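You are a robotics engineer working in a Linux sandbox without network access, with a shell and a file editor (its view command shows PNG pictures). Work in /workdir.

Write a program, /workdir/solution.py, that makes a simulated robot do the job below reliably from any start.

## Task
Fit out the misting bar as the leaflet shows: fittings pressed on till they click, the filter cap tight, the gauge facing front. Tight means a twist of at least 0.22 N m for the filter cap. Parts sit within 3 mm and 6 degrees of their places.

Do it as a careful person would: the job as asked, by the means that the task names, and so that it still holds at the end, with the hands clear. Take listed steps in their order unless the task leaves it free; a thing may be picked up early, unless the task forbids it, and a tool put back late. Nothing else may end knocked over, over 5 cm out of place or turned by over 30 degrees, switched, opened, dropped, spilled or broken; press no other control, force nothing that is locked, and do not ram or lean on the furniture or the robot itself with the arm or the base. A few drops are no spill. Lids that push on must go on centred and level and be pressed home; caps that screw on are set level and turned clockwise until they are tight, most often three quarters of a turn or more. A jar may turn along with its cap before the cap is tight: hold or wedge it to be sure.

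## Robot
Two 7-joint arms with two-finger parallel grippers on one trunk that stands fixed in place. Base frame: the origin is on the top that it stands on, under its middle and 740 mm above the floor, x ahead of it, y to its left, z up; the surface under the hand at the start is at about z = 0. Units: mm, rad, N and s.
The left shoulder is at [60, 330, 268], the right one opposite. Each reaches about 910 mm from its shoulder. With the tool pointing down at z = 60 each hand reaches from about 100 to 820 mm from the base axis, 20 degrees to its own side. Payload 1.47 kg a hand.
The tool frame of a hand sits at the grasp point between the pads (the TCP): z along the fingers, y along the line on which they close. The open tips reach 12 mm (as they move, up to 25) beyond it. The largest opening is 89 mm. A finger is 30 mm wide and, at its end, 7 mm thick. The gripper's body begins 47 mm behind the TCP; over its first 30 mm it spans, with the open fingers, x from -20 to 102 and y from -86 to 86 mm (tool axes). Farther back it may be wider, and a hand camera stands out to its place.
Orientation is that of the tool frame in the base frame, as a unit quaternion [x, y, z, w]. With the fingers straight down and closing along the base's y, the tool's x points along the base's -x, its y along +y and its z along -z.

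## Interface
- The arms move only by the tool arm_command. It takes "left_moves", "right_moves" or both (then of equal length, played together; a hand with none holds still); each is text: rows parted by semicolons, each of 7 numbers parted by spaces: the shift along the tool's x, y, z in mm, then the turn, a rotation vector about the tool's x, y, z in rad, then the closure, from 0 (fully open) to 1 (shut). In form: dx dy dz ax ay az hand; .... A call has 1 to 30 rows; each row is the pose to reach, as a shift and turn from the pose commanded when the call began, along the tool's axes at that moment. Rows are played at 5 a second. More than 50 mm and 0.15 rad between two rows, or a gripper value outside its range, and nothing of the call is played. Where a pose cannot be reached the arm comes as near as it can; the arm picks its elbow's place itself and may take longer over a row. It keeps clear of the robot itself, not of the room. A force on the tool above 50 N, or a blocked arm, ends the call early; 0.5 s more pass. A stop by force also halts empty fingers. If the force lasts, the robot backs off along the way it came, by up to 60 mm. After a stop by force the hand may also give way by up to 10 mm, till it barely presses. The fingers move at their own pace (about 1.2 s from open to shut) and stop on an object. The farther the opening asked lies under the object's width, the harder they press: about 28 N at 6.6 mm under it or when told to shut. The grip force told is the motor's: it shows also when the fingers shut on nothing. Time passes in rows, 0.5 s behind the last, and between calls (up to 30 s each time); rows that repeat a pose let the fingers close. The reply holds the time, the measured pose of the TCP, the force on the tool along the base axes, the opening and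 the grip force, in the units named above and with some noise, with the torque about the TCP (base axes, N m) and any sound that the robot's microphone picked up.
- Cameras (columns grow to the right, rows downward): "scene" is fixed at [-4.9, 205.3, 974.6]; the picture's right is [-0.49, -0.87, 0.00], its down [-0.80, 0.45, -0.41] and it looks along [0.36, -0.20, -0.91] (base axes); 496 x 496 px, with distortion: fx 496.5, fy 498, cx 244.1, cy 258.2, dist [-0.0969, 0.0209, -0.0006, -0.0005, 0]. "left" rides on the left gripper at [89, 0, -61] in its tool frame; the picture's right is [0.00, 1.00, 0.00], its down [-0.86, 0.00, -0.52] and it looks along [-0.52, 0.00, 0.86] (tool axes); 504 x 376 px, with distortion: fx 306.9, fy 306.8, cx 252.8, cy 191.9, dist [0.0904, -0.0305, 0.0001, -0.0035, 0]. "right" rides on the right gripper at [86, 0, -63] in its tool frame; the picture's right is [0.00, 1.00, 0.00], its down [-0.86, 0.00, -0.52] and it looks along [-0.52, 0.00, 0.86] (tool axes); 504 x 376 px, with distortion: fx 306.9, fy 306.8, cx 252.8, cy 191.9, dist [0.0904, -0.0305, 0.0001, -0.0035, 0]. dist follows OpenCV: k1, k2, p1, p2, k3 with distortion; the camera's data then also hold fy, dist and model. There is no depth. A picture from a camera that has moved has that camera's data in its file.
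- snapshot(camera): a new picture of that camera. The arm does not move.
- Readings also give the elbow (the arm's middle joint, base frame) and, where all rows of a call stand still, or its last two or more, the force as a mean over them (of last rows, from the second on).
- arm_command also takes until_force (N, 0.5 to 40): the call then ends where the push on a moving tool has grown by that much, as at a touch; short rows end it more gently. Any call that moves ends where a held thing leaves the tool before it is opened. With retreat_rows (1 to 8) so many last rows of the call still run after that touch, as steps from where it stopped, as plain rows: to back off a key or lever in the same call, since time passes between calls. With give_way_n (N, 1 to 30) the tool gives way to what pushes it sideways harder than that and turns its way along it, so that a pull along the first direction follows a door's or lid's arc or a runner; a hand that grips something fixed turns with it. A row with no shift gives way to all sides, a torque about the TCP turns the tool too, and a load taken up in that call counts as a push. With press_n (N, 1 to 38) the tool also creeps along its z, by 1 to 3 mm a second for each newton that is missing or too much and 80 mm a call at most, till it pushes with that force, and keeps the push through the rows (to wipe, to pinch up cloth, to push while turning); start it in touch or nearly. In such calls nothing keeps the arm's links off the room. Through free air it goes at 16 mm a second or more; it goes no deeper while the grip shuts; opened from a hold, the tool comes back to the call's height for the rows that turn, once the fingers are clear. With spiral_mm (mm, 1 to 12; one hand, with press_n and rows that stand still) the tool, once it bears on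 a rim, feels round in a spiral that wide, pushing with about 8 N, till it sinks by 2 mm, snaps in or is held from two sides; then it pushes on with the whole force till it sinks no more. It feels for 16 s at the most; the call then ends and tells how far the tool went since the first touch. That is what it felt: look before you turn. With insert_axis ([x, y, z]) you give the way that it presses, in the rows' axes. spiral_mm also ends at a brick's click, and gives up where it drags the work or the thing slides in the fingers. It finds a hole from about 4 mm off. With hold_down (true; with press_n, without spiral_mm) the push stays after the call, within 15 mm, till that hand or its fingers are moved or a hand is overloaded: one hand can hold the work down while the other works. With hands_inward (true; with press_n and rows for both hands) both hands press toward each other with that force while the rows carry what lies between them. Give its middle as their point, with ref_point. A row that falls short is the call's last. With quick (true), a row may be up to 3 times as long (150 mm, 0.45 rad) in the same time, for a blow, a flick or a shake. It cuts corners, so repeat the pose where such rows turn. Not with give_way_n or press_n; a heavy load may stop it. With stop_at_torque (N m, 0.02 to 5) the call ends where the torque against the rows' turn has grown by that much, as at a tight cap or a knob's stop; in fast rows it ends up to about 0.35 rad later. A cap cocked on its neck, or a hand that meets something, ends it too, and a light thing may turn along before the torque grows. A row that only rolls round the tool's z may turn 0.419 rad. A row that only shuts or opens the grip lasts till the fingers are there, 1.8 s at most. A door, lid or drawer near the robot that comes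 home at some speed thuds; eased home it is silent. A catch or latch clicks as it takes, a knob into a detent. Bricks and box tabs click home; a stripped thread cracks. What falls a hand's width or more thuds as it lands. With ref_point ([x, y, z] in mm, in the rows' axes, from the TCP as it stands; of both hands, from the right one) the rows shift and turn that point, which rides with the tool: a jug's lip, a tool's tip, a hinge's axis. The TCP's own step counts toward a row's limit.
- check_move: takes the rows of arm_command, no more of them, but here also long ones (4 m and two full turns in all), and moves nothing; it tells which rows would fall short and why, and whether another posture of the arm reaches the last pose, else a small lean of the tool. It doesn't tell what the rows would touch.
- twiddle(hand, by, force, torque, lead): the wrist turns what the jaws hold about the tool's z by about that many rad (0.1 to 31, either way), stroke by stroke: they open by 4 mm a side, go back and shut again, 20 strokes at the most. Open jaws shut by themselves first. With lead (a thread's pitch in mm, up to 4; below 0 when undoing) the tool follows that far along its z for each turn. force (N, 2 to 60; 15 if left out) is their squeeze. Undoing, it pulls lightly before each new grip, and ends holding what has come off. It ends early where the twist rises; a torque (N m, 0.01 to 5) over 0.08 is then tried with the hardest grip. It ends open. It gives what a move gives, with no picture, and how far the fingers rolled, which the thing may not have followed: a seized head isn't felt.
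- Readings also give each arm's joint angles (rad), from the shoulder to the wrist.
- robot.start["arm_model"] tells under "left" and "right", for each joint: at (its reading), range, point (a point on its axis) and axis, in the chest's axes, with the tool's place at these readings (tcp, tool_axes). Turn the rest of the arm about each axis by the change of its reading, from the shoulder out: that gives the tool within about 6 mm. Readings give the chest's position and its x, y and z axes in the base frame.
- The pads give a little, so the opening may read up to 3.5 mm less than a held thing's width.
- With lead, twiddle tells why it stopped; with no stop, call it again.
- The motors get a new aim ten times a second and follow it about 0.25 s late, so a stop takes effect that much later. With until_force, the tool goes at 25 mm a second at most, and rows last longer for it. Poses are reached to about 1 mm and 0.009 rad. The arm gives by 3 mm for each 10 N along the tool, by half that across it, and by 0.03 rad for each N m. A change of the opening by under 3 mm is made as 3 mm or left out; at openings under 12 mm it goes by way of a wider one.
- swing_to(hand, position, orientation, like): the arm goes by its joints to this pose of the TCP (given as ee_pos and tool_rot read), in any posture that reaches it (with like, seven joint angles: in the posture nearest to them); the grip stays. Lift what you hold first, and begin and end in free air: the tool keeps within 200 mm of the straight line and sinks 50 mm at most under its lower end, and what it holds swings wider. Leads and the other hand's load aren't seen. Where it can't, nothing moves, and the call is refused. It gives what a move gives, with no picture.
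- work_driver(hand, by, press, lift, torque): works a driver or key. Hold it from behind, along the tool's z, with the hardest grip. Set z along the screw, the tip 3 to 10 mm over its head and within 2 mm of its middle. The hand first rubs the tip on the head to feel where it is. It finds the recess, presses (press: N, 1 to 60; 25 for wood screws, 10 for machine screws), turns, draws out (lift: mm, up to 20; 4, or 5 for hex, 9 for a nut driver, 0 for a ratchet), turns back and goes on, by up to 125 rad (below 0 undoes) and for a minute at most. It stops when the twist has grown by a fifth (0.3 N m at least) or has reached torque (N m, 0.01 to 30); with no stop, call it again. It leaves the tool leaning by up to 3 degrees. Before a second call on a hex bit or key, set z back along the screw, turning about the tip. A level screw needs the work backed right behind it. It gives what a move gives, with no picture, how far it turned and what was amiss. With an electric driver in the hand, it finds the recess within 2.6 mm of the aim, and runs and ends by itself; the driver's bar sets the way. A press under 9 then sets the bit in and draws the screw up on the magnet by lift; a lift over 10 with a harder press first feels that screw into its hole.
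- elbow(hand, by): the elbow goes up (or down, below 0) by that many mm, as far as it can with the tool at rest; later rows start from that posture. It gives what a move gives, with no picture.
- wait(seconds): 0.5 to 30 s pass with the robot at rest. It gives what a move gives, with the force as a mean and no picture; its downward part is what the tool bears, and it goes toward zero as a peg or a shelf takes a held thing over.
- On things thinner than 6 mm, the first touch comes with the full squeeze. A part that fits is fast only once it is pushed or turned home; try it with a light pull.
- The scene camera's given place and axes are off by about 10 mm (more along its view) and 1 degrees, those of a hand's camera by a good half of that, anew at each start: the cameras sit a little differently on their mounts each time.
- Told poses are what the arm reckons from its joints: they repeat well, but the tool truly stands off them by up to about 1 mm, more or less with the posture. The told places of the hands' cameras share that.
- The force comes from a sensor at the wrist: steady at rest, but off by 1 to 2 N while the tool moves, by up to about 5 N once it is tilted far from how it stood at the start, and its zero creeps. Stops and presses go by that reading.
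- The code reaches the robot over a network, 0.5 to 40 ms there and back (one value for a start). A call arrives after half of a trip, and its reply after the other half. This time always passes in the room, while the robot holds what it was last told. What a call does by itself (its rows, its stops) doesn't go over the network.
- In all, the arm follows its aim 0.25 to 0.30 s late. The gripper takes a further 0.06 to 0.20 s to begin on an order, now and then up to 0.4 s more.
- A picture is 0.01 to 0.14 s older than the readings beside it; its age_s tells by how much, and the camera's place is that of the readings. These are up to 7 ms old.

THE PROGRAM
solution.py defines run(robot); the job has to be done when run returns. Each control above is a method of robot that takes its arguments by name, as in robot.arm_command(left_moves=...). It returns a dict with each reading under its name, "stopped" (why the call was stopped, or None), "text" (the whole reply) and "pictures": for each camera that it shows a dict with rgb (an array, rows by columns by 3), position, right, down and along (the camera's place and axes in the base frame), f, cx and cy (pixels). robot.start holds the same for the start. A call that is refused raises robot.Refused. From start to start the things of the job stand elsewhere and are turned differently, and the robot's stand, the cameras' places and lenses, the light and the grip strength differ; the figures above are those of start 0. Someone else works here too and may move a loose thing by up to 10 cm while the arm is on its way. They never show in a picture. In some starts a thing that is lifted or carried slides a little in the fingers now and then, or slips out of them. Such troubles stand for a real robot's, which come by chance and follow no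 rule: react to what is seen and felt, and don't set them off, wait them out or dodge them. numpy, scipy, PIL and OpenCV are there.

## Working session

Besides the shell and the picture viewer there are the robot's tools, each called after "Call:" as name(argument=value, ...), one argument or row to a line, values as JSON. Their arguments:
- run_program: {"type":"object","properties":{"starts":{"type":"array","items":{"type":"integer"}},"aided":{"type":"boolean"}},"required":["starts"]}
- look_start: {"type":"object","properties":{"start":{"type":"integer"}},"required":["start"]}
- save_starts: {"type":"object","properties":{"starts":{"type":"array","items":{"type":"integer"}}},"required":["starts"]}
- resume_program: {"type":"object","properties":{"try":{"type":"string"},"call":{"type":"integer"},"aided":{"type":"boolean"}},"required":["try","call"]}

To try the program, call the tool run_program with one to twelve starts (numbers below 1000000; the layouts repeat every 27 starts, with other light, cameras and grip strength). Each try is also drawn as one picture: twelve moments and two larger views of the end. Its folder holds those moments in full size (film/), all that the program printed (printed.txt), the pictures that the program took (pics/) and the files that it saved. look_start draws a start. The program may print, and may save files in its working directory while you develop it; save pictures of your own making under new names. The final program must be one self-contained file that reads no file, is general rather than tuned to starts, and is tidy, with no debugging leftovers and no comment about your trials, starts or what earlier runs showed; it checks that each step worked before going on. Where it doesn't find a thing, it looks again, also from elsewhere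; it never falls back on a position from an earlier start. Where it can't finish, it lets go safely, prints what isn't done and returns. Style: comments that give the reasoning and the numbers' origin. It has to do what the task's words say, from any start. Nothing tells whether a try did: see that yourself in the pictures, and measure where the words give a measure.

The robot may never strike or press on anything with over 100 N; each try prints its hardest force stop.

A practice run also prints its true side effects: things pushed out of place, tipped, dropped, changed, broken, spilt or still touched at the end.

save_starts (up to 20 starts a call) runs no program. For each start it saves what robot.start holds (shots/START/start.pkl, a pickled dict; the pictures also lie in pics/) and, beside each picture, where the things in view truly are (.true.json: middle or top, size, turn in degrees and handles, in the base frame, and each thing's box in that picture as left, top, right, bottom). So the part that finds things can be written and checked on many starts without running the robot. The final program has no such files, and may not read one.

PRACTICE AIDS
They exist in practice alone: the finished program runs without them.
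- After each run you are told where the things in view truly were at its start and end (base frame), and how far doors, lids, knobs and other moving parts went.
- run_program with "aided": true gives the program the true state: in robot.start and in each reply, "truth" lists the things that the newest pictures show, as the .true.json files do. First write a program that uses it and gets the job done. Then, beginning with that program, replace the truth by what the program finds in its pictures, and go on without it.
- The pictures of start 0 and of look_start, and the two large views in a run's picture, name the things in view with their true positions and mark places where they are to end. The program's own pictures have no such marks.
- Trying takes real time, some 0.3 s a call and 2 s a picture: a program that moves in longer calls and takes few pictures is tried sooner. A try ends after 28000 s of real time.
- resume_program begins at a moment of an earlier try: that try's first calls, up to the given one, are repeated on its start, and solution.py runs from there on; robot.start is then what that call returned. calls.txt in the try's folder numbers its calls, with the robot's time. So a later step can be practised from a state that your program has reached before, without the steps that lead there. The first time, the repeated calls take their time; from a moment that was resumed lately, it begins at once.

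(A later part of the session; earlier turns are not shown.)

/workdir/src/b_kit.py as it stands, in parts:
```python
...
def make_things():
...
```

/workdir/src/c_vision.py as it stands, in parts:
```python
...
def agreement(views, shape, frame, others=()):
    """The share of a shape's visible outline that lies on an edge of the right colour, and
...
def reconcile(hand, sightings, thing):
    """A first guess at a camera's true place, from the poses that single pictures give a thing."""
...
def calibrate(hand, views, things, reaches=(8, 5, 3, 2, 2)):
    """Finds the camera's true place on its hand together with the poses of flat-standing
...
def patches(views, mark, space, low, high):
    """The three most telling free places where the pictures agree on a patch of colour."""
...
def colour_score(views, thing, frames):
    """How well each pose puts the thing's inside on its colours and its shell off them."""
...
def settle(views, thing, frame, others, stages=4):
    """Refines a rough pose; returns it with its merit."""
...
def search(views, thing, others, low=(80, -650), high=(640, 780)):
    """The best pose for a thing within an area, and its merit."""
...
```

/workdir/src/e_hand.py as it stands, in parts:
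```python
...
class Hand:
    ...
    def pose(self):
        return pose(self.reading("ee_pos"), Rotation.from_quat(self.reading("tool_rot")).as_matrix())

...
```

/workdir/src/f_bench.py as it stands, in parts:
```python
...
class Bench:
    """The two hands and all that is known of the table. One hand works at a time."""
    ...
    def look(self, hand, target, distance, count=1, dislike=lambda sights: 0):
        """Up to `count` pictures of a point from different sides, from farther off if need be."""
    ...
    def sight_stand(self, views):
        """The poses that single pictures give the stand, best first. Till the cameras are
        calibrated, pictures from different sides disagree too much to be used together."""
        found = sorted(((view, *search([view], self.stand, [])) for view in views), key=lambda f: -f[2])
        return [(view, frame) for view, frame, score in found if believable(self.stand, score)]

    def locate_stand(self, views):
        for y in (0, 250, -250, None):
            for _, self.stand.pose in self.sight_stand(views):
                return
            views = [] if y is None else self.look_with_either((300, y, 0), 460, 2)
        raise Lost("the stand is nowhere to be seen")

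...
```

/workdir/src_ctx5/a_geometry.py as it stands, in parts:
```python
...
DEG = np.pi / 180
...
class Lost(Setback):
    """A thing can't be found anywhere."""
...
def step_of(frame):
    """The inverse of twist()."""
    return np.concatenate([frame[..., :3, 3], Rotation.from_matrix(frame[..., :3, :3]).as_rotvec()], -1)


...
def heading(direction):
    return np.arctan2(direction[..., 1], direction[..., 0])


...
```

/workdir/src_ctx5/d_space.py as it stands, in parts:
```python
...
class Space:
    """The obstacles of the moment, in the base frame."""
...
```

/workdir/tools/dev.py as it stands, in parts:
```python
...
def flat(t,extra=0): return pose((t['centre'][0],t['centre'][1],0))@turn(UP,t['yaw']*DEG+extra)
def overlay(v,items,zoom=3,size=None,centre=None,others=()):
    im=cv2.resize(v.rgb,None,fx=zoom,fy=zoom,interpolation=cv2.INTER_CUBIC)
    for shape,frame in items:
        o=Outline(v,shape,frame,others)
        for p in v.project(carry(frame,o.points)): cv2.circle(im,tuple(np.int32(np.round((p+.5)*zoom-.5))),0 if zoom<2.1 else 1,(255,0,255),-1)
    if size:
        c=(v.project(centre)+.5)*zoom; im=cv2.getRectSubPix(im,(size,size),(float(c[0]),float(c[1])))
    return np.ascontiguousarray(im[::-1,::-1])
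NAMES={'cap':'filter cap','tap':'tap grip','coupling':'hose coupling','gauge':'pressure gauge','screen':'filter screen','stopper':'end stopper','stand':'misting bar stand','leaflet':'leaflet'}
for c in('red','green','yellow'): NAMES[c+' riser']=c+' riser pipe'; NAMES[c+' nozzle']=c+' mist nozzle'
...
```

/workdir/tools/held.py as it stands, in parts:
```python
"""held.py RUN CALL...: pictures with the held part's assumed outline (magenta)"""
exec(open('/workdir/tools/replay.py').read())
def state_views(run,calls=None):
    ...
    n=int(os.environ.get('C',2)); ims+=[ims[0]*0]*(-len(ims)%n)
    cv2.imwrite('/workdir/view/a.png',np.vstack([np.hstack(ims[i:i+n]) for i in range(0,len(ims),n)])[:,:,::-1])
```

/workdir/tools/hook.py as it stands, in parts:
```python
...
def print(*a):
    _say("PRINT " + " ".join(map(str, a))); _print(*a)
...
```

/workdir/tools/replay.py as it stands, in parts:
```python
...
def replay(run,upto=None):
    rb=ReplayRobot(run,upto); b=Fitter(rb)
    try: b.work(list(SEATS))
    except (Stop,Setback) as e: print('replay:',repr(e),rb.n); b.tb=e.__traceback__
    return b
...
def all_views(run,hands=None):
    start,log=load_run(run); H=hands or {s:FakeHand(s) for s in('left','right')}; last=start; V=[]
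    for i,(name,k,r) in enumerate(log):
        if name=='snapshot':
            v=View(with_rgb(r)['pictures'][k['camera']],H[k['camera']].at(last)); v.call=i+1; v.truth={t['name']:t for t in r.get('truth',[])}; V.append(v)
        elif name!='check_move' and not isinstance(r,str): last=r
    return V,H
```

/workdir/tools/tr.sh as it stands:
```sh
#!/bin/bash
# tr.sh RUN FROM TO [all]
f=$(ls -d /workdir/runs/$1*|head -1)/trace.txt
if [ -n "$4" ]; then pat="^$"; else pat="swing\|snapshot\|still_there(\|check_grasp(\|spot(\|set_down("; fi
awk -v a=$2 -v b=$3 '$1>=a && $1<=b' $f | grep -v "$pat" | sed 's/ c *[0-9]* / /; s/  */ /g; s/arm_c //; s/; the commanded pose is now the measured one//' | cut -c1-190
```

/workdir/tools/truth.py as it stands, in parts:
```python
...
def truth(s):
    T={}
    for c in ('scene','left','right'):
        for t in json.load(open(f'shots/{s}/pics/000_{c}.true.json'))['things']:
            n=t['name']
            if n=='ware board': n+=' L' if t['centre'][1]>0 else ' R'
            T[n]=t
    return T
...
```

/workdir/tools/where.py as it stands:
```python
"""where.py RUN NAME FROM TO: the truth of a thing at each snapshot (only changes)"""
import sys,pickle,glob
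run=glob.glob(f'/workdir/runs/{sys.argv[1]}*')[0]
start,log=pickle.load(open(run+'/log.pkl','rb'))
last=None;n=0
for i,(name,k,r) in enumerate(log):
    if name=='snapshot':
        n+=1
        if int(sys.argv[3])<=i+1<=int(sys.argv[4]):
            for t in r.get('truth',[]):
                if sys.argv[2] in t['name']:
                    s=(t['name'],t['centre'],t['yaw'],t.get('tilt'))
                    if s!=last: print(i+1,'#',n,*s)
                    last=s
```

```bash
cd /workdir && tools/tr.sh 024_start1 185 300 | grep -v "still_there -> True.*tilt\|catch_up\|free_hand\|XX" | cut -c1-150
```

```text
 185 t 376.8 . l n1 p[236.2 57.3 213.9] f[-0.1 0.6 20.2] tz0.00 g0.0
 186 t 377.5 . l n1 p[234.6 57.8 210.1] f[0.3 -1.5 20.0] tz0.01 g0.0 HEARD snap
 187 t 379.1 . l n5 p[234.8 57.2 225.0] f[0.3 -0.1 0.1] tz0.00 g0.0
 187 t 379.1 fit_out -> True
 187 t 379.1 fit_out(yellow nozzle)
 187 t 379.1 mount(yellow nozzle)
 187 t 379.1 take(yellow nozzle, <l c3.9 phi60 lean36d w18 o31 h1.5 q[0.1 0.1 0.0 2.3 0.6 1.2 1.0]>)
 188 t 381.0 . l n1 p[234.8 57.3 224.7] f[0.3 -0.1 0.2] tz0.00 g30.7
 191 t 386.6 still_there -> True err[-0.4 -0.3] yaw-0.3 at[268 6 37]
 192 t 392.6 . l n6 {'until_force': 6.0} p[402.0 203.2 84.6] f[0.6 -0.2 0.0] tz-0.06 g30.7
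 193 t 392.6 still_there -> True err[-0.4 -0.3] yaw-0.3 at[268 6 37]
 194 t 393.9 . l n1 {'until_force': 6.0} p[402.1 203.3 70.3] f[0.6 -0.3 0.2] tz-0.07 g30.7
 195 t 396.6 . l n11 {'until_force': 4} p[403.3 203.1 39.7] f[0.6 -0.1 0.2] tz-0.06 g30.7
 196 t 398.0 . l n1 p[403.4 203.1 39.7] f[0.6 -0.3 0.4] tz-0.07 g19.2
 197 t 399.3 . l n4 p[402.9 203.8 65.0] f[0.4 -0.3 -0.2] tz-0.06 g19.2
 198 t 400.9 . l n5 p[403.0 203.8 227.1] f[0.3 -0.2 -0.2] tz-0.04 g19.2
 198 t 400.9 insert(yellow nozzle)
 198 t 400.9 bring_over(., 143.20, stand)
 200 t 405.7 still_there -> True err[-0.4 0.3] yaw-0.3 at[268 6 37]
 201 t 406.6 . l n1 p[308.8 52.2 245.0] f[0.7 -0.4 -0.1] tz-0.12 g19.2
 202 t 406.6 check_grasp -> None err[0.2 0.1 13.5] tilt 27.8/4
 205 t 413.6 still_there -> True err[0.1 0.4] yaw-0.3 at[268 6 37]
 206 t 414.4 . l n1 p[289.6 6.5 245.4] f[0.0 0.1 -0.2] tz-0.01 g19.2
 207 t 414.4 check_grasp -> None err[2.6 5.3 11.8] tilt 0.1/24
 208 t 418.0 . l n3 {'until_force': 6.0} p[290.2 6.1 172.3] f[0.0 0.2 0.0] tz-0.01 g19.2
 209 t 418.0 still_there -> True err[-0.0 0.1] yaw-0.3 at[268 6 37]
 210 t 418.9 . l n1 p[290.4 5.7 197.6] f[-0.1 0.1 0.1] tz-0.02 g19.2
 211 t 418.9 check_grasp -> None err[0.7 2.1 11.8] tilt 12.0/24
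 212 t 419.9 . l n1 p[290.4 5.8 220.2] f[0.1 0.0 0.0] tz0.00 g19.2
 215 t 426.5 still_there -> True err[0.2 0.3] yaw-0.3 at[268 6 37]
 216 t 427.4 . l n1 p[307.8 52.9 245.3] f[0.5 0.1 0.0] tz-0.05 g19.2
 217 t 427.4 check_grasp -> None err[-1.3 -3.3 14.4] tilt 11.5/13
 217 t 427.4 PRINT yellow nozzle: the yellow nozzle can't be brought to its place as it is held
 217 t 427.4 recover(yellow nozzle, .)
 218 t 428.2 . l n1 p[308.1 52.9 254.9] f[0.4 -0.1 0.0] tz-0.06 g19.2
 218 t 428.2 lay_down(.)
 218 t 428.2 bring_over(., 24.40)
 218 t 428.2 lay_down(.)
 218 t 428.2 bring_over(., 14.90)
 218 t 428.2 lay_down(.)
 218 t 428.2 bring_over(., 14.90)
 218 t 428.2 lay_down(.)
 218 t 428.2 bring_over(., 14.90)
 218 t 428.2 lay_down(.)
 218 t 428.2 bring_over(., 14.90)
 218 t 428.2 lay_down(.)
 218 t 428.2 bring_over(., 14.90)
 218 t 428.2 lay_down(.)
 218 t 428.2 bring_over(., 14.90)
 218 t 428.2 lay_down(.)
 218 t 428.2 bring_over(., 14.90)
 218 t 428.2 lay_down(.)
 218 t 428.2 bring_over(., 14.90)
 218 t 428.2 lay_down(.)
 218 t 428.2 bring_over(., 14.90)
 218 t 428.2 lay_down(.)
 218 t 428.2 bring_over(., 14.90)
 218 t 428.2 lay_down(.)
 218 t 428.2 bring_over(., 14.90)
 218 t 428.2 lay_down(.)
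 218 t 428.2 bring_over(., 14.90)
 218 t 428.2 lay_down(.)
 218 t 428.2 bring_over(., 14.90)
 218 t 428.2 lay_down(.)
 218 t 428.2 bring_over(., 14.90)
 218 t 428.2 lay_down(.)
 218 t 428.2 bring_over(., 14.90)
 218 t 428.2 lay_down(.)
 218 t 428.2 bring_over(., 14.90)
 218 t 428.2 lay_down(.)
 218 t 428.2 bring_over(., 14.90)
 218 t 428.2 lay_down(.)
 218 t 428.2 bring_over(., 14.90)
 218 t 428.2 lay_down(.)
 218 t 428.2 bring_over(., 14.90)
 218 t 428.2 lay_down(.)
 218 t 428.2 bring_over(., 14.90)
 218 t 428.2 lay_down(.)
 218 t 428.2 bring_over(., 14.90)
 218 t 428.2 lay_down(.)
 218 t 428.2 bring_over(., 14.90)
 218 t 428.2 lay_down(.)
 218 t 428.2 bring_over(., 14.90)
 218 t 428.2 lay_down(.)
 218 t 428.2 bring_over(., 14.90)
 219 t 433.3 . l n22 {'until_force': 3} p[307.7 52.0 156.6] f[0.4 0.1 0.6] tz-0.05 g19.2 STOP stopped in row 9 (left hand): the force on the tool chan
 219 t 433.3 let_go(23.80)
 220 t 434.6 . l n1 p[307.7 52.0 156.5] f[0.5 0.1 -0.1] tz-0.05 g23.9
 221 t 435.7 . l n3 p[308.5 51.8 176.9] f[0.5 0.0 0.0] tz-0.06 g23.9
 222 t 436.7 . l n2 p[307.3 52.6 219.5] f[0.2 0.0 0.0] tz-0.04 g23.9
 222 t 436.7 seated(yellow nozzle)
 226 t 439.5 still_there -> True err[-0.4 0.2] yaw-0.3 at[268 6 37]
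 226 t 439.5 seated -> True
 226 t 439.5 press(yellow nozzle)
 226 t 439.5 touch_top(yellow nozzle)
 227 t 442.0 . l n1 p[316.3 -18.7 319.7] f[0.2 0.3 0.1] tz0.02 g0.0
 227 t 442.0 come_over(yellow nozzle, <l c0.0 phi0 lean0u w0 o0 h0.0 q[0.9 -0.3 0.0 2.3 -0.0 1.2 2.1]>)
 229 t 446.9 still_there -> True err[0.5 0.5] yaw-0.2 at[268 7 37]
 229 t 446.9 come_over -> @[300.6 32.3 186.2]
 230 t 450.2 . l n3 {'until_force': 6.0} p[301.5 31.7 191.7] f[0.4 1.1 4.0] tz0.00 g0.0
 231 t 451.4 . l n5 {'until_force': 3} p[301.1 32.5 190.3] f[0.3 0.2 0.1] tz0.00 g0.0 STOP stopped in row 3 (left hand): the force on the tool changed
 231 t 451.4 touch_top -> @[300.6 32.3 186.2]
 232 t 452.1 . l n1 p[301.4 31.2 189.8] f[0.5 1.8 5.9] tz0.00 g0.0
 233 t 452.9 . l n1 p[302.2 31.8 189.4] f[0.3 1.0 9.7] tz0.00 g0.0
 234 t 453.6 . l n1 p[302.4 32.2 189.0] f[0.4 2.2 14.4] tz0.00 g0.0
 235 t 454.4 . l n1 p[302.0 32.4 188.9] f[2.3 4.3 19.2] tz0.00 g0.0
 236 t 455.1 . l n1 p[302.6 33.2 188.4] f[0.6 6.1 26.0] tz0.02 g0.0
 237 t 455.8 . l n1 p[302.6 33.6 188.2] f[1.3 5.5 30.9] tz0.03 g0.0
 238 t 456.6 . l n1 p[302.5 33.5 188.1] f[1.8 7.7 36.1] tz0.03 g0.0
 239 t 457.3 . l n1 p[302.4 34.1 187.8] f[3.2 6.7 39.9] tz0.06 g0.0
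 240 t 458.1 . l n1 p[302.9 34.2 187.6] f[1.5 8.9 47.4] tz0.05 g0.0
 241 t 459.0 . l n1 p[303.9 35.7 187.7] f[-0.2 1.8 2.9] tz0.01 g0.0 STOP stopped in row 1 (left hand): the force on the tool passed its limit at 53 N 
 242 t 460.5 . l n5 p[303.9 36.0 197.3] f[0.3 0.2 0.2] tz0.00 g0.0
 243 t 461.2 . l n1 p[303.4 36.0 219.5] f[0.6 0.4 -0.1] tz0.00 g0.0
 243 t 461.2 PRINT yellow nozzle: the yellow nozzle did not click
 243 t 461.2 recover(yellow nozzle, .)
 244 t 462.0 . l n1 p[303.4 36.4 229.4] f[0.3 0.2 -0.1] tz0.00 g0.0
 244 t 462.0 seated(yellow nozzle)
 248 t 465.8 still_there -> True err[-0.0 0.2] yaw-0.3 at[268 6 37]
 248 t 465.8 seated -> True
 248 t 465.8 press(yellow nozzle)
 248 t 465.8 touch_top(yellow nozzle)
 248 t 465.8 come_over(yellow nozzle, <l c0.0 phi0 lean0d w0 o0 h0.0 q[0.9 -0.3 0.0 2.3 -0.0 1.2 0.5]>)
 250 t 468.6 still_there -> True err[0.9 0.3] yaw-0.1 at[269 6 37]
 250 t 468.6 come_over -> @[301.0 32.1 186.2]
 251 t 471.4 . l n3 {'until_force': 6.0} p[300.5 31.8 202.2] f[0.9 -0.1 0.0] tz0.01 g0.0
 252 t 474.1 . l n11 {'until_force': 3} p[301.2 31.7 182.3] f[0.4 0.2 0.1] tz0.01 g0.0
 252 t 474.1 PRINT yellow nozzle: the yellow nozzle is not in its seat
 252 t 474.1 recover(yellow nozzle, .)
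 253 t 474.8 . l n1 p[300.9 32.3 192.6] f[0.6 0.2 0.2] tz0.00 g0.0
 254 t 475.6 . l n1 p[300.7 32.3 220.2] f[0.2 0.1 0.0] tz0.00 g0.0
 254 t 475.6 seated(yellow nozzle)
 258 t 478.2 still_there -> True err[0.4 0.8] yaw-0.3 at[268 7 37]
 258 t 478.2 seated -> True
 258 t 478.2 press(yellow nozzle)
 258 t 478.2 touch_top(yellow nozzle)
 258 t 478.2 come_over(yellow nozzle, <l c0.0 phi0 lean0u w0 o0 h0.0 q[0.9 -0.3 0.0 2.3 -0.0 1.2 -2.4]>)
 260 t 484.4 still_there -> True err[0.0 -0.4] yaw-0.2 at[268 6 37]
 260 t 484.4 come_over -> @[300.1 31.3 186.2]
 261 t 487.4 . l n3 {'until_force': 6.0} p[300.7 32.0 198.6] f[0.6 0.3 0.2] tz0.01 g0.0
 262 t 489.7 . l n9 {'until_force': 3} p[299.9 30.7 181.9] f[0.5 0.4 0.2] tz0.01 g0.0
 262 t 489.7 PRINT yellow nozzle: the yellow nozzle is not in its seat
 262 t 489.7 recover(yellow nozzle, .)
 263 t 490.4 . l n1 p[299.6 31.0 192.6] f[0.5 0.2 0.0] tz0.00 g0.0
 264 t 491.2 . l n1 p[299.5 31.2 219.3] f[0.2 0.4 0.2] tz0.01 g0.0
 264 t 491.2 seated(yellow nozzle)
 268 t 494.1 still_there -> True err[-0.2 0.2] yaw-0.2 at[268 6 37]
 268 t 494.1 seated -> True
 268 t 494.1 press(yellow nozzle)
 268 t 494.1 touch_top(yellow nozzle)
 268 t 494.1 come_over(yellow nozzle, <l c0.0 phi0 lean0d w0 o0 h0.0 q[0.9 -0.3 0.0 2.3 -0.0 1.2 -0.5]>)
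 270 t 497.4 still_there -> True err[0.8 0.2] yaw-0.3 at[269 6 37]
 270 t 497.4 come_over -> @[300.9 32.0 186.2]
 271 t 500.3 . l n3 {'until_force': 6.0} p[300.9 31.7 198.8] f[0.4 0.5 0.2] tz0.01 g0.0
 272 t 502.5 . l n9 {'until_force': 3} p[301.3 31.5 187.4] f[0.4 0.5 0.7] tz0.01 g0.0 STOP stopped in row 8 (left hand): the force on the tool changed
 272 t 502.5 touch_top -> @[300.9 32.0 186.2]
 273 t 503.2 . l n1 p[301.7 31.2 187.4] f[0.2 1.8 5.5] tz0.01 g0.0
 274 t 503.9 . l n1 p[301.9 31.4 187.1] f[0.4 2.7 10.6] tz0.01 g0.0
 275 t 504.7 . l n1 p[302.0 31.7 186.6] f[-0.5 3.1 16.7] tz0.04 g0.0
 276 t 505.4 . l n1 p[301.9 31.7 186.3] f[-0.6 4.1 21.9] tz0.04 g0.0
 277 t 506.2 . l n1 p[301.9 31.9 186.2] f[-0.6 5.3 26.9] tz0.03 g0.0
 278 t 506.9 . l n1 p[302.1 32.8 185.7] f[0.7 5.4 31.2] tz0.06 g0.0
 279 t 507.7 . l n1 p[302.4 33.1 185.3] f[-0.1 8.3 37.1] tz0.08 g0.0
 280 t 508.4 . l n1 p[302.5 37.8 179.9] f[4.3 -2.1 7.8] tz0.05 g0.0
 281 t 509.0 . l n5 p[293.7 37.9 163.1] f[1.2 0.4 3.4] tz0.02 g0.0 STOP stopped in row 1 (left hand): the force on the tool passed its limit at 50 N (
 282 t 509.9 . l n2 p[293.2 38.4 218.8] f[0.0 0.1 0.3] tz0.01 g0.0
 282 t 509.9 PRINT yellow nozzle: the yellow nozzle did not click
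 282 t 509.9 recover(yellow nozzle, .)
 283 t 510.7 . l n1 p[293.0 38.8 227.9] f[0.3 0.2 0.1] tz0.00 g0.0
 283 t 510.7 seated(yellow nozzle)
 287 t 513.7 still_there -> True err[0.2 0.1] yaw-0.3 at[268 6 37]
 287 t 513.7 seated -> False
 287 t 513.7 find(yellow nozzle)
 294 t 520.0 spot -> True err[-0.1 0.0 -0.4] tilt 91.1/90 at[287 144 9]
```

```bash
cd /workdir && cat > /tmp/t1.py <<'E'
exec(open('/workdir/tools/replay.py').read())
for run in ('024_start3','024_start6','024_start24'):
    old=Bench.adjust_camera
    def adj(self,hand):
        for _ in range(3):
            looked=self.look(hand, self.stand.middle, 290, 5)
            sightings = self.sight_stand(looked)
            views = [view for view, _ in sightings]
            print(hand.side,len(looked),len(views),[np.round(np.r_[f[:2,3],heading(f[:3,0])/DEG]).tolist() for v,f in sightings])
            if len(views) >= 3:
                reconcile(hand, sightings, self.stand); print('  rec',step_of(hand.correction)*[1,1,1,57,57,57])
                calibrate(hand, views, [self.stand]); print('  cal',step_of(hand.correction)*[1,1,1,57,57,57])
                a=[agreement([view], self.stand.shape, self.stand.pose)[0] for view in views]; print('  ',np.round(a,2))
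                if min(a)>.3: return views
                ims=[overlay(v,[(self.stand.shape,self.stand.pose)],1) for v in views]; ims+=[ims[0]*0]*(6-len(ims))
                cv2.imwrite(f'/workdir/view/c{run[9:]}.png',np.vstack([np.hstack(ims[:3]),np.hstack(ims[3:])])[:,:,::-1])
            hand.correction = pose()
            self.locate_stand(views[-1:])
        raise Lost('x')
    Bench.adjust_camera=adj
    print(run); replay(run)
E
python3 /tmp/t1.py
```

```text
024_start3
left 5 0 []
left 5 0 []
left 5 1 [[276.0, 64.0, 166.0]]
replay: Lost('x') 56
024_start6
left 5 5 [[241.0, -8.0, -3.0], [238.0, -17.0, -3.0], [241.0, -15.0, -3.0], [231.0, -17.0, -3.0], [242.0, -9.0, -3.0]]
  rec [4.83 3.14 2.47 0.04 0.06 0.12]
  cal [ 2.73  3.16  1.57  0.02  0.54 -0.06]
   [0.72 0.61 0.63 0.67 0.72]
right 5 2 [[237.0, -18.0, -2.0], [241.0, -15.0, -4.0]]
right 5 1 [[236.0, -18.0, -2.0]]
right 5 1 [[236.0, -18.0, -2.0]]
replay: Lost('x') 69
024_start24
left 5 2 [[277.0, -15.0, -93.0], [275.0, -13.0, -93.0]]
left 5 4 [[275.0, -13.0, -92.0], [273.0, -15.0, -92.0], [268.0, -17.0, -92.0], [272.0, -15.0, -92.0]]
  rec [ 2.41  2.7   2.39 -0.16 -0.19 -0.01]
  cal [-1.89  1.73 14.09 -0.08  0.15  0.25]
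   [0.7  0.63 0.69 0.67]
replay: Stop('diverged at 47: swing_to vs snapshot') 47
```

```bash
cd /workdir && cat > /tmp/t2.py <<'E'
exec(open('/workdir/tools/replay.py').read())
ims=[]
for run,side in (('024_start3','left'),('024_start6','right'),('024_start24','left')):
    V,H=all_views(run); V=[v for v in V[6:] if v.hand.side==side][:3]
    stand=make_things()[0]
    for v in V:
        f,s=search([v],stand,[]); T=flat(v.truth['misting bar stand'])
        g,s2=settle([v],stand,T,[])
        print(run,v.call,'found',None if f is None else np.round(np.r_[f[:2,3],heading(f[:3,0])/DEG]),round(s,2),'true',np.round(np.r_[g[:2,3],heading(g[:3,0])/DEG]),round(s2,2),'agree %.2f colour %.2f'%(agreement([v],stand.shape,g)[0],colour_score([v],stand,g)), v.hand.casts[-1:],len(patches([v],stand.marks[0],Space([]),(80,-650),(640,780))))
        ims.append(overlay(v,[(stand.shape,g)],1))
cv2.imwrite('/workdir/view/a.png',np.vstack([np.hstack(ims[i:i+3]) for i in (0,3,6)])[:,:,::-1])
E
python3 /tmp/t2.py
```

```text
024_start3 20 found [335. -48. -34.] 0.2 true [270.  56. 167.] 0.38 agree 0.34 colour 0.42 [array([-0.02,  0.02])] 2
024_start3 22 found [ 257.    5. -135.] 0.18 true [277.  61. 166.] 0.43 agree 0.39 colour 0.47 [array([-0.02,  0.02])] 1
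024_start3 24 found [ 265.   67. -178.] 0.21 true [273.  63. 168.] 0.3 agree 0.26 colour 0.34 [array([-0.02,  0.02])] 2
024_start6 41 found [239. -13.  -3.] 0.35 true [239. -13.  -3.] 0.35 agree 0.28 colour 0.42 [array([-0.02, -0.03])] 1
024_start6 43 found [240. -10.  -4.] 0.33 true [240. -10.  -4.] 0.33 agree 0.29 colour 0.37 [array([-0.02, -0.03])] 2
024_start6 45 found [236.  -4.  -4.] 0.36 true [236.  -5.  -4.] 0.36 agree 0.27 colour 0.46 [array([-0.02, -0.03])] 1
024_start24 20 found [270. -15. -92.] 0.34 true [270. -15. -92.] 0.34 agree 0.25 colour 0.43 [array([ 0.05, -0.01])] 1
024_start24 22 found [275. -13. -93.] 0.36 true [275. -13. -93.] 0.36 agree 0.27 colour 0.45 [array([ 0.05, -0.01])] 1
024_start24 24 found [277. -15. -93.] 0.42 true [277. -15. -93.] 0.42 agree 0.35 colour 0.50 [array([ 0.05, -0.01])] 2
```

View /workdir/view/a.png

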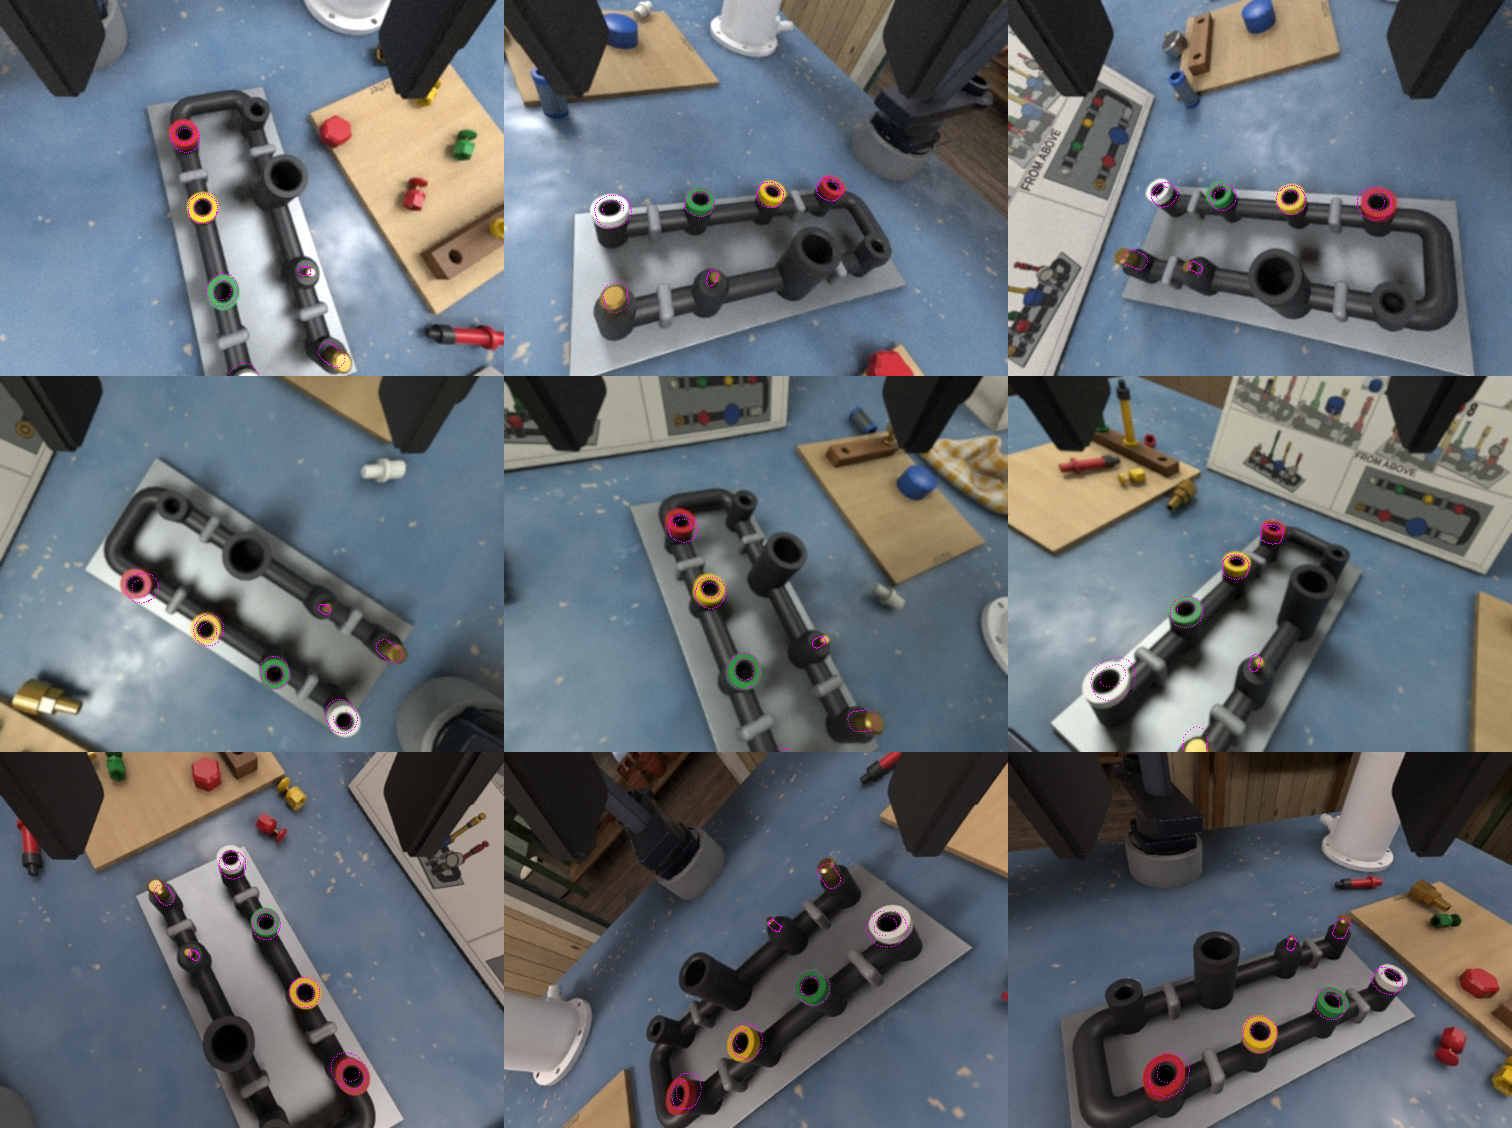

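```bash
cd /workdir && F='still_there -> True\|catch_up\|free_hand\|XX\|lay_down(\|bring_over(\|let_go('; tools/tr.sh 024_start0 742 762 | grep -v "$F" | cut -c1-160; echo; tools/tr.sh 024_start9 160 200 | grep -v "$F" | cut -c1-150;  python3 tools/where.py 024_start9 stand 0 900;  python3 tools/where.py 024_start0 "green mist" 150 215; tools/tr.sh 024_start0 194 212 | grep -v "$F" | cut -c1-150
```

```text
 742 t1358.3 . r n1 p[418.4 -526.7 235.4] f[0.7 0.5 0.9] tz0.09 g0.0
 742 t1358.3 fit_out -> False
 742 t1358.3 fit_out(tap)
 742 t1358.3 mount(tap)
 742 t1358.3 take(tap, <r c2.5 phi0 lean0d w34 o47 h2.0 q[0.9 0.7 0.0 1.5 -0.0 1.0 -1.5]>)
 743 t1360.0 . r n1 p[418.4 -526.8 235.5] f[0.6 0.5 1.0] tz0.10 g46.8
 747 t1370.3 . r n6 {'until_force': 6.0} p[434.4 180.8 73.7] f[-0.3 0.0 0.5] tz0.02 g46.8
 749 t1371.7 . r n1 {'until_force': 6.0} p[435.6 181.4 68.3] f[-0.1 -0.1 0.6] tz0.02 g46.8 STOP stopped in row 1 (right hand): the force on the tool changed by 
 749 t1371.7 PRINT tap: something is in the right hand's way
 749 t1371.7 recover(tap, .)
 750 t1372.5 . r n1 p[434.6 180.2 78.1] f[-0.3 -0.2 0.3] tz0.02 g46.8
 751 t1374.0 . r n4 p[434.6 181.4 220.6] f[-0.3 0.0 0.4] tz0.02 g46.8
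 751 t1374.0 find(tap)
 755 t1377.2 mount(tap)
 755 t1377.2 take(tap, <r c3.1 phi15 lean15u w34 o47 h2.1 q[1.0 0.7 0.0 1.4 -0.3 1.1 1.8]>)
 758 t1389.6 . r n7 {'until_force': 6.0} p[435.9 180.2 75.0] f[-0.4 -0.5 -0.1] tz0.05 g46.8
 760 t1391.2 . r n1 {'until_force': 6.0} p[435.0 181.5 64.1] f[-0.4 -0.4 -0.3] tz0.05 g46.8 STOP stopped in row 1 (right hand): the force on the tool changed by
 760 t1391.2 PRINT tap: something is in the right hand's way
 760 t1391.2 recover(tap, .)
 761 t1392.0 . r n1 p[434.7 180.4 74.4] f[-0.6 -0.5 -0.3] tz0.05 g46.8
 762 t1393.4 . r n4 p[433.5 180.9 220.0] f[-0.5 -0.4 -0.4] tz0.03 g46.8
 762 t1393.4 find(tap)

 160 t 327.4 . l n4 p[182.2 150.1 58.1] f[-0.5 -0.1 -0.3] tz-0.02 g18.7
 161 t 329.0 . l n5 p[181.9 150.4 227.2] f[-0.4 0.2 -0.3] tz0.00 g18.7
 161 t 329.0 insert(green nozzle)
 164 t 333.3 . l n1 p[201.1 -117.5 264.6] f[-0.6 -0.3 0.1] tz0.03 g18.4
 165 t 333.3 check_grasp -> None err[-0.6 0.6 4.4] tilt 3.6/1
 166 t 336.8 . l n3 {'until_force': 6.0} p[200.1 -119.4 194.1] f[-0.7 0.0 0.2] tz0.07 g18.4
 167 t 336.8 check_grasp -> None err[-0.1 1.1 4.2] tilt 0.2/4
 168 t 338.4 . l n1 {'until_force': 6.0} p[200.5 -119.7 174.0] f[-0.2 0.4 0.2] tz0.03 g18.4
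 168 t 338.4 bring_over -> (@[200.2 -119.4 162.4],30.80)
 169 t 339.6 . l n6 {'until_force': 4} p[200.6 -119.6 173.7] f[-0.2 0.2 0.3] tz0.03 g18.4 STOP stopped in row 3 (left hand): the force on the tool cha
 170 t 342.4 . l n1 {'press_n': 10, 'spiral_mm': 4} p[201.7 -117.2 168.5] f[-0.1 -0.1 0.6] tz0.03 g18.4 STOP stopped in row 1 (left hand): it sank and
 170 t 342.4 set_down -> 6.06
 171 t 343.4 . l n2 p[202.1 -116.8 219.9] f[-0.4 -0.4 -0.1] tz0.02 g18.4
 173 t 344.4 check_grasp -> None err[-0.1 0.9 4.1] tilt 0.1/4
 174 t 346.6 . l n2 {'until_force': 6.0} p[200.1 -119.4 194.6] f[-0.4 -0.1 0.3] tz0.04 g18.4
 175 t 346.6 check_grasp -> None err[-0.2 1.2 4.7] tilt 0.1/4
 176 t 348.2 . l n1 {'until_force': 6.0} p[200.1 -119.5 174.0] f[-0.4 0.2 0.1] tz0.05 g18.4
 176 t 348.2 bring_over -> (@[199.9 -119.6 162.4],30.80)
 177 t 349.3 . l n6 {'until_force': 4} p[201.4 -117.8 172.9] f[0.5 3.4 0.2] tz0.01 g18.4 STOP stopped in row 3 (left hand): the force on the tool chan
 178 t 366.5 . l n1 {'press_n': 10, 'spiral_mm': 4} p[199.6 -115.3 167.7] f[1.4 -7.8 7.0] tz0.11 g18.4
 179 t 367.3 . l n1 p[199.4 -115.4 167.9] f[2.0 -6.7 0.2] tz0.11 g18.4
 179 t 367.3 set_down -> 5.46
 180 t 368.3 . l n2 p[198.4 -112.7 218.8] f[-0.6 -0.3 0.3] tz0.04 g18.4
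 182 t 369.2 check_grasp -> None err[0.2 1.1 4.3] tilt 0.1/4
 183 t 371.5 . l n2 {'until_force': 6.0} p[196.1 -115.3 194.2] f[-0.5 -0.6 0.1] tz0.01 g18.4
 184 t 371.5 check_grasp -> None err[-0.2 1.3 4.2] tilt 0.0/4
 185 t 373.0 . l n1 {'until_force': 6.0} p[196.5 -115.7 174.3] f[-0.4 0.0 0.4] tz0.03 g18.4
 185 t 373.0 bring_over -> (@[196.7 -115.5 162.4],30.80)
 186 t 374.2 . l n6 {'until_force': 4} p[197.8 -115.9 173.5] f[-0.3 0.0 0.8] tz0.03 g18.4 STOP stopped in row 3 (left hand): the force on the tool cha
 187 t 391.3 . l n1 {'press_n': 10, 'spiral_mm': 4} p[198.9 -111.9 167.5] f[2.1 -7.3 6.2] tz0.16 g18.4
 188 t 392.1 . l n1 p[199.1 -112.8 167.8] f[2.4 -6.4 1.4] tz0.12 g18.4
 188 t 392.1 set_down -> 5.36
 189 t 393.1 . l n2 p[196.7 -110.7 217.7] f[-0.3 -0.1 -0.1] tz0.02 g18.4
 189 t 393.1 PRINT green nozzle: the green nozzle does not find its seat
 189 t 393.1 recover(green nozzle, .)
 190 t 393.9 . l n1 p[197.2 -110.7 227.9] f[-0.5 -0.3 -0.2] tz0.03 g18.4
 191 t 397.4 . l n20 {'until_force': 3} p[198.0 -111.8 169.5] f[1.8 -3.9 -3.9] tz0.13 g18.4 STOP stopped in row 6 (left hand): the force on the tool c
 192 t 398.8 . l n1 p[198.0 -112.0 169.3] f[-0.4 -0.1 0.5] tz0.04 g23.0
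 193 t 399.9 . l n3 p[197.3 -111.5 191.5] f[-0.5 -0.3 0.3] tz0.03 g23.0
 194 t 400.7 . l n1 p[196.9 -110.8 219.7] f[-0.5 -0.1 0.0] tz0.03 g23.0
 194 t 400.7 seated(green nozzle)
5 # 1 misting bar stand [252.0, -143.0, 37.0] 29.0 0
182 # 47 misting bar stand [249.0, -141.0, 37.0] 28.0 0
201 # 49 misting bar stand [248.0, -140.0, 37.0] 27.0 0
240 # 56 misting bar stand [247.0, -140.0, 37.0] 27.0 0
551 # 133 misting bar stand [247.0, -139.0, 37.0] 27.0 0
159 # 40 green mist nozzle [316.0, 316.0, 18.0] 129.0 90
161 # 41 green mist nozzle [263.0, 312.0, 18.0] 168.0 91
169 # 42 green mist nozzle [243.0, 324.0, 18.0] 139.0 90
194 # 50 green mist nozzle [324.0, -70.0, 244.0] -165.0 1
196 # 51 green mist nozzle [326.0, -68.0, 205.0] -165.0 2
205 # 52 green mist nozzle [324.0, -76.0, 173.0] -165.0 3
215 # 53 green mist nozzle [324.0, -77.0, 170.0] -165.0 2
 194 t 394.6 check_grasp -> None err[0.3 -0.3 -0.6] tilt 0.3/1
 195 t 396.9 . r n2 {'until_force': 6.0} p[332.2 -48.9 201.8] f[0.0 1.6 -1.3] tz0.06 g18.5
 196 t 396.9 check_grasp -> None err[0.2 -0.9 -1.5] tilt 0.5/2
 197 t 398.4 . r n1 {'until_force': 6.0} p[332.5 -48.6 182.9] f[0.1 1.4 -1.2] tz0.05 g18.5
 197 t 398.4 bring_over -> (@[332.5 -48.3 171.0],30.80)
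 198 t 400.1 . r n6 {'until_force': 4} p[332.6 -48.5 175.2] f[-0.1 1.6 -0.6] tz0.06 g18.5 STOP stopped in row 6 (right hand): the force on the tool ch
 199 t 416.0 . r n1 {'press_n': 10, 'spiral_mm': 4} p[329.2 -56.7 169.6] f[0.4 1.5 -0.7] tz0.01 g18.5 STOP stopped in row 1 (right hand): it sank and 
 199 t 416.0 set_down -> -1.36
 200 t 417.2 . r n1 p[329.2 -56.7 169.5] f[0.2 1.4 -1.2] tz0.03 g31.1
 201 t 418.4 . r n3 p[329.1 -57.0 189.6] f[0.2 1.7 -1.3] tz0.04 g31.1
 202 t 419.2 . r n1 p[329.3 -57.0 220.1] f[0.0 1.6 -1.1] tz0.05 g31.1
 202 t 419.2 press(green nozzle)
 202 t 419.2 touch_top(green nozzle)
 203 t 422.1 . r n1 p[329.3 -56.9 219.8] f[0.1 1.6 -1.3] tz0.05 g0.0
 203 t 422.1 come_over(green nozzle, <r c0.0 phi0 lean0u w0 o0 h0.0 q[0.8 -0.4 0.0 2.2 -0.0 1.3 0.8]>)
 205 t 424.2 come_over -> @[324.4 -76.4 211.2]
 206 t 427.2 . r n3 {'until_force': 6.0} p[324.1 -76.8 224.3] f[0.0 -0.2 0.2] tz0.01 g0.0
 207 t 429.3 . r n9 {'until_force': 3} p[324.9 -75.7 213.7] f[0.2 -0.2 0.8] tz0.02 g0.0 STOP stopped in row 8 (right hand): the force on the tool chan
 207 t 429.3 touch_top -> @[324.4 -76.4 211.2]
 208 t 430.1 . r n1 p[325.3 -75.6 213.6] f[-0.7 -0.4 5.6] tz0.01 g0.0
 209 t 430.9 . r n1 p[325.7 -75.1 213.4] f[0.2 -0.5 11.2] tz0.04 g0.0
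 210 t 431.7 . r n1 p[326.0 -75.0 213.3] f[-0.4 -0.9 16.0] tz0.02 g0.0
 211 t 432.5 . r n1 p[324.8 -76.3 209.9] f[-0.1 -1.9 16.1] tz0.02 g0.0 HEARD snap
 212 t 434.1 . r n5 p[324.7 -76.1 223.7] f[0.1 -0.2 0.0] tz0.02 g0.0
 212 t 434.1 fit_out -> True
 212 t 434.1 fit_out(yellow nozzle)
 212 t 434.1 mount(yellow nozzle)
 212 t 434.1 take(yellow nozzle, <r c3.8 phi90 lean3d w18 o31 h1.3 q[1.0 0.9 0.0 1.0 -0.0 1.1 2.3]>)
```

```bash
cd /workdir && F='still_there -> True\|catch_up\|free_hand\|XX\|lay_down(\|bring_over(\|let_go(\| n[0-9]* p'; tools/tr.sh 024_start12 260 440 | grep -v "$F" | cut -c1-130 | grep -v "until_force.*g[0-9.]*$"; echo;  tools/tr.sh 024_start9 325 500 | grep -v "$F" | cut -c1-130| grep -v "until_force.*g[0-9.]*$"
```

```text
 260 t 515.9 fit_out -> True
 260 t 515.9 fit_out(red nozzle)
 260 t 515.9 mount(red nozzle)
 260 t 515.9 rearrange(red nozzle)
 260 t 515.9 rearrange -> (tap,<r c2.1 phi0 lean0u w34 o47 h1.8 q[1.3 0.5 0.0 1.8 0.0 0.9 0.1]>,.)
 260 t 515.9 take(tap, <r c2.1 phi0 lean0u w34 o47 h1.8 q[1.3 0.5 0.0 1.8 0.0 0.9 0.1]>)
 273 t 567.9 check_grasp -> None err[0.0 -1.0 -0.5] tilt 0.2/0
 275 t 575.5 check_grasp -> None err[0.9 -0.5 -0.4] tilt 0.1/0
 276 t 577.0 bring_over -> (@[393.4 87.8 29.9],47.00)
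 277 t 578.8 . r n5 {'until_force': 4} p[393.5 88.8 29.6] f[-0.2 0.1 1.0] tz0.00 g33.7 STOP stopped in row 5 (right hand): the for
 277 t 578.8 set_down -> 3.67
 280 t 582.7 find(tap)
 284 t 586.6 rearrange(red nozzle)
 284 t 586.6 PRINT red nozzle: the red nozzle can't be got hold of
 284 t 586.6 recover(red nozzle, .)
 286 t 613.4 find(red nozzle)
 294 t 630.2 mount(red nozzle)
 294 t 630.2 rearrange(red nozzle)
 294 t 630.2 rearrange -> (red nozzle,<l c6.1 phi90 lean44u w18 o24 h2.6 q[1.5 0.1 0.0 2.7 2.6 -1.0 -0.8]>,.)
 294 t 630.2 take(red nozzle, <l c6.1 phi90 lean44u w18 o24 h2.6 q[1.5 0.1 0.0 2.7 2.6 -1.0 -0.8]>)
 312 t 670.6 check_grasp -> None err[-4.1 -4.7 4.5] tilt 99.2/94
 312 t 670.6 PRINT red nozzle: the red nozzle can't be brought to its place as it is held
 312 t 670.6 recover(red nozzle, .)
 314 t 681.5 . l n20 {'until_force': 3} p[292.7 455.1 31.0] f[0.4 -0.1 -0.4] tz0.02 g17.6 STOP stopped in row 20 (left hand): the 
 317 t 685.5 find(red nozzle)
 328 t 696.2 spot -> True err[-1.0 -0.5 -0.1] tilt 90.9/90 at[302 475 9]
 335 t 706.1 spot -> True err[-0.8 -0.6 -0.2] tilt 90.9/90 at[302 474 9]
 335 t 706.1 mount(red nozzle)
 335 t 706.1 take(red nozzle, <l c3.6 phi75 lean17d w18 o24 h1.5 q[-0.5 -0.2 0.0 2.6 -0.0 1.0 0.3]>)
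 345 t 724.2 insert(red nozzle)
 350 t 729.2 check_grasp -> None err[-8.5 -1.6 22.5] tilt 36.1/0
 356 t 737.3 check_grasp -> None err[-7.4 0.8 22.3] tilt 2.6/36
 358 t 741.7 check_grasp -> None err[-9.3 0.8 21.6] tilt 0.1/38
 359 t 743.4 . l n1 {'until_force': 6.0} p[333.0 -107.9 139.8] f[2.9 0.0 1.3] tz0.00 g18.0 STOP stopped in row 1 (left hand): the 
 359 t 743.4 PRINT red nozzle: something is in the left hand's way
 359 t 743.4 recover(red nozzle, .)
 362 t 749.4 . l n18 {'until_force': 3} p[331.0 -107.6 142.4] f[0.7 -0.1 -0.2] tz0.00 g18.0 STOP stopped in row 8 (left hand): the
 365 t 752.5 seated(red nozzle)
 369 t 757.0 seated -> False
 369 t 757.0 find(red nozzle)
 379 t 766.1 spot -> True err[-0.7 -0.1 -0.1] tilt 90.8/90 at[408 -143 9]
 385 t 774.0 spot -> True err[-0.9 0.0 -0.3] tilt 91.1/90 at[408 -143 9]
 385 t 774.0 mount(red nozzle)
 385 t 774.0 take(red nozzle, <l c3.8 phi75 lean17d w18 o24 h1.5 q[1.3 0.5 -0.5 1.9 0.7 0.7 2.2]>)
 394 t 792.2 insert(red nozzle)
 399 t 796.9 check_grasp -> None err[6.9 0.6 0.8] tilt 31.0/4
 403 t 799.3 check_grasp -> None err[4.3 -0.4 19.2] tilt 4.9/25
 407 t 805.0 check_grasp -> None err[3.3 -0.9 21.7] tilt 8.8/30
 408 t 807.3 . l n3 {'until_force': 6.0} p[289.7 -107.8 151.0] f[-0.2 -0.7 0.2] tz0.10 g18.0 STOP stopped in row 3 (left hand): th
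 408 t 807.3 PRINT red nozzle: something is in the left hand's way
 408 t 807.3 recover(red nozzle, .)
 411 t 812.9 . l n19 {'until_force': 3} p[289.5 -107.7 150.8] f[-0.4 -0.9 0.7] tz0.11 g18.0 STOP stopped in row 7 (left hand): the
 414 t 816.2 seated(red nozzle)
 418 t 819.5 seated -> False
 418 t 819.5 find(red nozzle)
 429 t 830.9 spot -> False
 435 t 837.6 spot -> False

 329 t 623.8 spot -> False
 329 t 623.8 PRINT red nozzle: the red nozzle is nowhere to be seen
 330 t 624.6 fit_out -> False
 330 t 624.6 fit_out(stopper)
 330 t 624.6 mount(stopper)
 330 t 624.6 rearrange(stopper)
 330 t 624.6 rearrange -> (stopper,<r c2.3 phi90 lean12u w37 o50 h2.0 q[-0.1 0.1 0.0 2.3 0.2 0.9 2.5]>,.)
 330 t 624.6 take(stopper, <r c2.3 phi90 lean12u w37 o50 h2.0 q[-0.1 0.1 0.0 2.3 0.2 0.9 2.5]>)
 342 t 663.7 check_grasp -> None err[1.8 -1.8 0.2] tilt 90.1/88
 344 t 671.0 check_grasp -> None err[1.1 -1.9 0.0] tilt 90.1/88
 345 t 672.5 bring_over -> (@[401.9 -221.9 30.1],50.00)
 346 t 674.1 . r n5 {'until_force': 4} p[402.9 -221.9 30.4] f[0.3 0.0 0.4] tz0.02 g37.1 STOP stopped in row 5 (right hand): the fo
 346 t 674.1 set_down -> 4.32
 349 t 678.0 find(stopper)
 353 t 681.5 take(stopper, <l c5.1 phi90 lean7d w15 o34 h2.3 q[0.9 0.7 0.0 1.5 0.2 1.0 1.7]>)
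 367 t 714.0 insert(stopper)
 370 t 719.1 PRINT stopper: no free way for the left hand
 370 t 719.1 recover(stopper, .)
 373 t 722.8 check_grasp -> None err[-0.2 -0.6 -0.3] tilt 97.4/99
 375 t 730.1 check_grasp -> None err[-0.7 -0.4 -0.5] tilt 97.1/99
 376 t 731.7 bring_over -> (@[410.9 -197.1 29.3],33.60)
 377 t 733.5 . l n6 {'until_force': 4} p[410.6 -197.3 29.0] f[-0.4 0.1 1.2] tz0.00 g15.8 STOP stopped in row 6 (left hand): the fo
 377 t 733.5 set_down -> 3.70
 380 t 737.5 find(stopper)
 394 t 760.7 spot -> True err[0.6 0.1 -1.8] tilt 99.3/99 at[393 -208 9]
 400 t 768.1 spot -> True err[0.5 0.1 -2.4] tilt 97.5/99 at[392 -208 9]
 400 t 768.1 find(stopper)
 404 t 773.3 mount(stopper)
 404 t 773.3 rearrange(stopper)
 404 t 773.3 rearrange -> (stopper,<l c1.9 phi90 lean12u w11 o34 h1.7 q[1.0 0.7 0.0 1.4 0.2 1.1 -1.6]>,.)
 404 t 773.3 take(stopper, <l c1.9 phi90 lean12u w11 o34 h1.7 q[1.0 0.7 0.0 1.4 0.2 1.1 -1.6]>)
 419 t 821.0 check_grasp -> None err[-0.1 0.5 -1.4] tilt 89.9/87
 421 t 828.3 check_grasp -> None err[-0.4 0.6 -1.6] tilt 89.9/87
 422 t 829.8 bring_over -> (@[395.0 -236.1 29.4],33.60)
 423 t 831.8 . l n6 {'until_force': 4} p[395.1 -236.2 28.4] f[-0.3 -0.1 1.1] tz0.00 g11.5 STOP stopped in row 6 (left hand): the f
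 423 t 831.8 set_down -> 3.03
 426 t 836.1 find(stopper)
 434 t 850.4 take(stopper, <r c5.1 phi75 lean15d w15 o34 h2.3 q[0.5 -0.1 0.0 2.5 -0.3 0.8 -0.9]>)
 444 t 872.4 insert(stopper)
 444 t 872.4 PRINT stopper: no free way for the right hand
 444 t 872.4 recover(stopper, .)
 447 t 875.3 check_grasp -> None err[0.3 1.4 -0.8] tilt 90.1/100
 449 t 883.2 check_grasp -> None err[-0.5 1.0 -0.7] tilt 90.1/100
 450 t 884.8 bring_over -> (@[397.4 -186.2 32.7],33.60)
 451 t 886.6 . r n6 {'until_force': 4} p[397.5 -185.7 32.6] f[0.2 -0.8 0.5] tz-0.01 g14.0 STOP stopped in row 6 (right hand): the 
 451 t 886.6 set_down -> 3.90
 454 t 890.7 find(stopper)
 458 t 894.2 find(stopper)
 462 t 897.7 mount(stopper)
 462 t 897.7 take(stopper, <r c8.4 phi90 lean8d w21 o34 h3.4 q[0.4 -0.1 0.0 2.5 -0.2 0.8 -1.1]>)
 471 t 918.9 insert(stopper)
 475 t 926.7 check_grasp -> None err[1.4 -0.1 1.7] tilt 0.3/1
 477 t 929.9 check_grasp -> None err[1.4 0.1 1.4] tilt 0.4/2
 478 t 931.4 bring_over -> (@[102.4 -154.0 69.2],33.60)
 479 t 932.9 . r n10 {'until_force': 4} p[102.7 -154.0 83.4] f[3.7 -3.5 2.5] tz0.37 g20.5 STOP stopped in row 5 (right hand): the 
 480 t 936.7 . r n1 {'press_n': 10, 'spiral_mm': 4} p[103.9 -155.2 68.0] f[3.4 -3.3 3.5] tz0.38 g20.5 STOP stopped in row 1 (right
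 480 t 936.7 set_down -> -1.25
 483 t 940.2 press(stopper)
 483 t 940.2 touch_top(stopper)
 484 t 942.3 come_over(stopper, <l c0.4 phi0 lean0u w0 o0 h0.0 q[1.4 0.1 0.0 2.0 0.0 1.0 2.4]>)
 491 t 956.6 come_over -> @[123.8 -161.9 99.4]
 493 t 966.3 . l n9 {'until_force': 3} p[123.4 -161.9 98.4] f[-0.4 0.4 1.1] tz-0.01 g0.0 STOP stopped in row 9 (left hand): the fo
 493 t 966.3 touch_top -> @[123.8 -161.9 99.4]
 495 t 969.1 fit_out -> True
 495 t 969.1 fit_out(screen)
 495 t 969.1 mount(screen)
 495 t 969.1 take(screen, <r c2.1 phi15 lean15u w24 o37 h1.3 q[-0.5 -0.1 0.0 2.5 0.3 0.9 -2.2]>)
```

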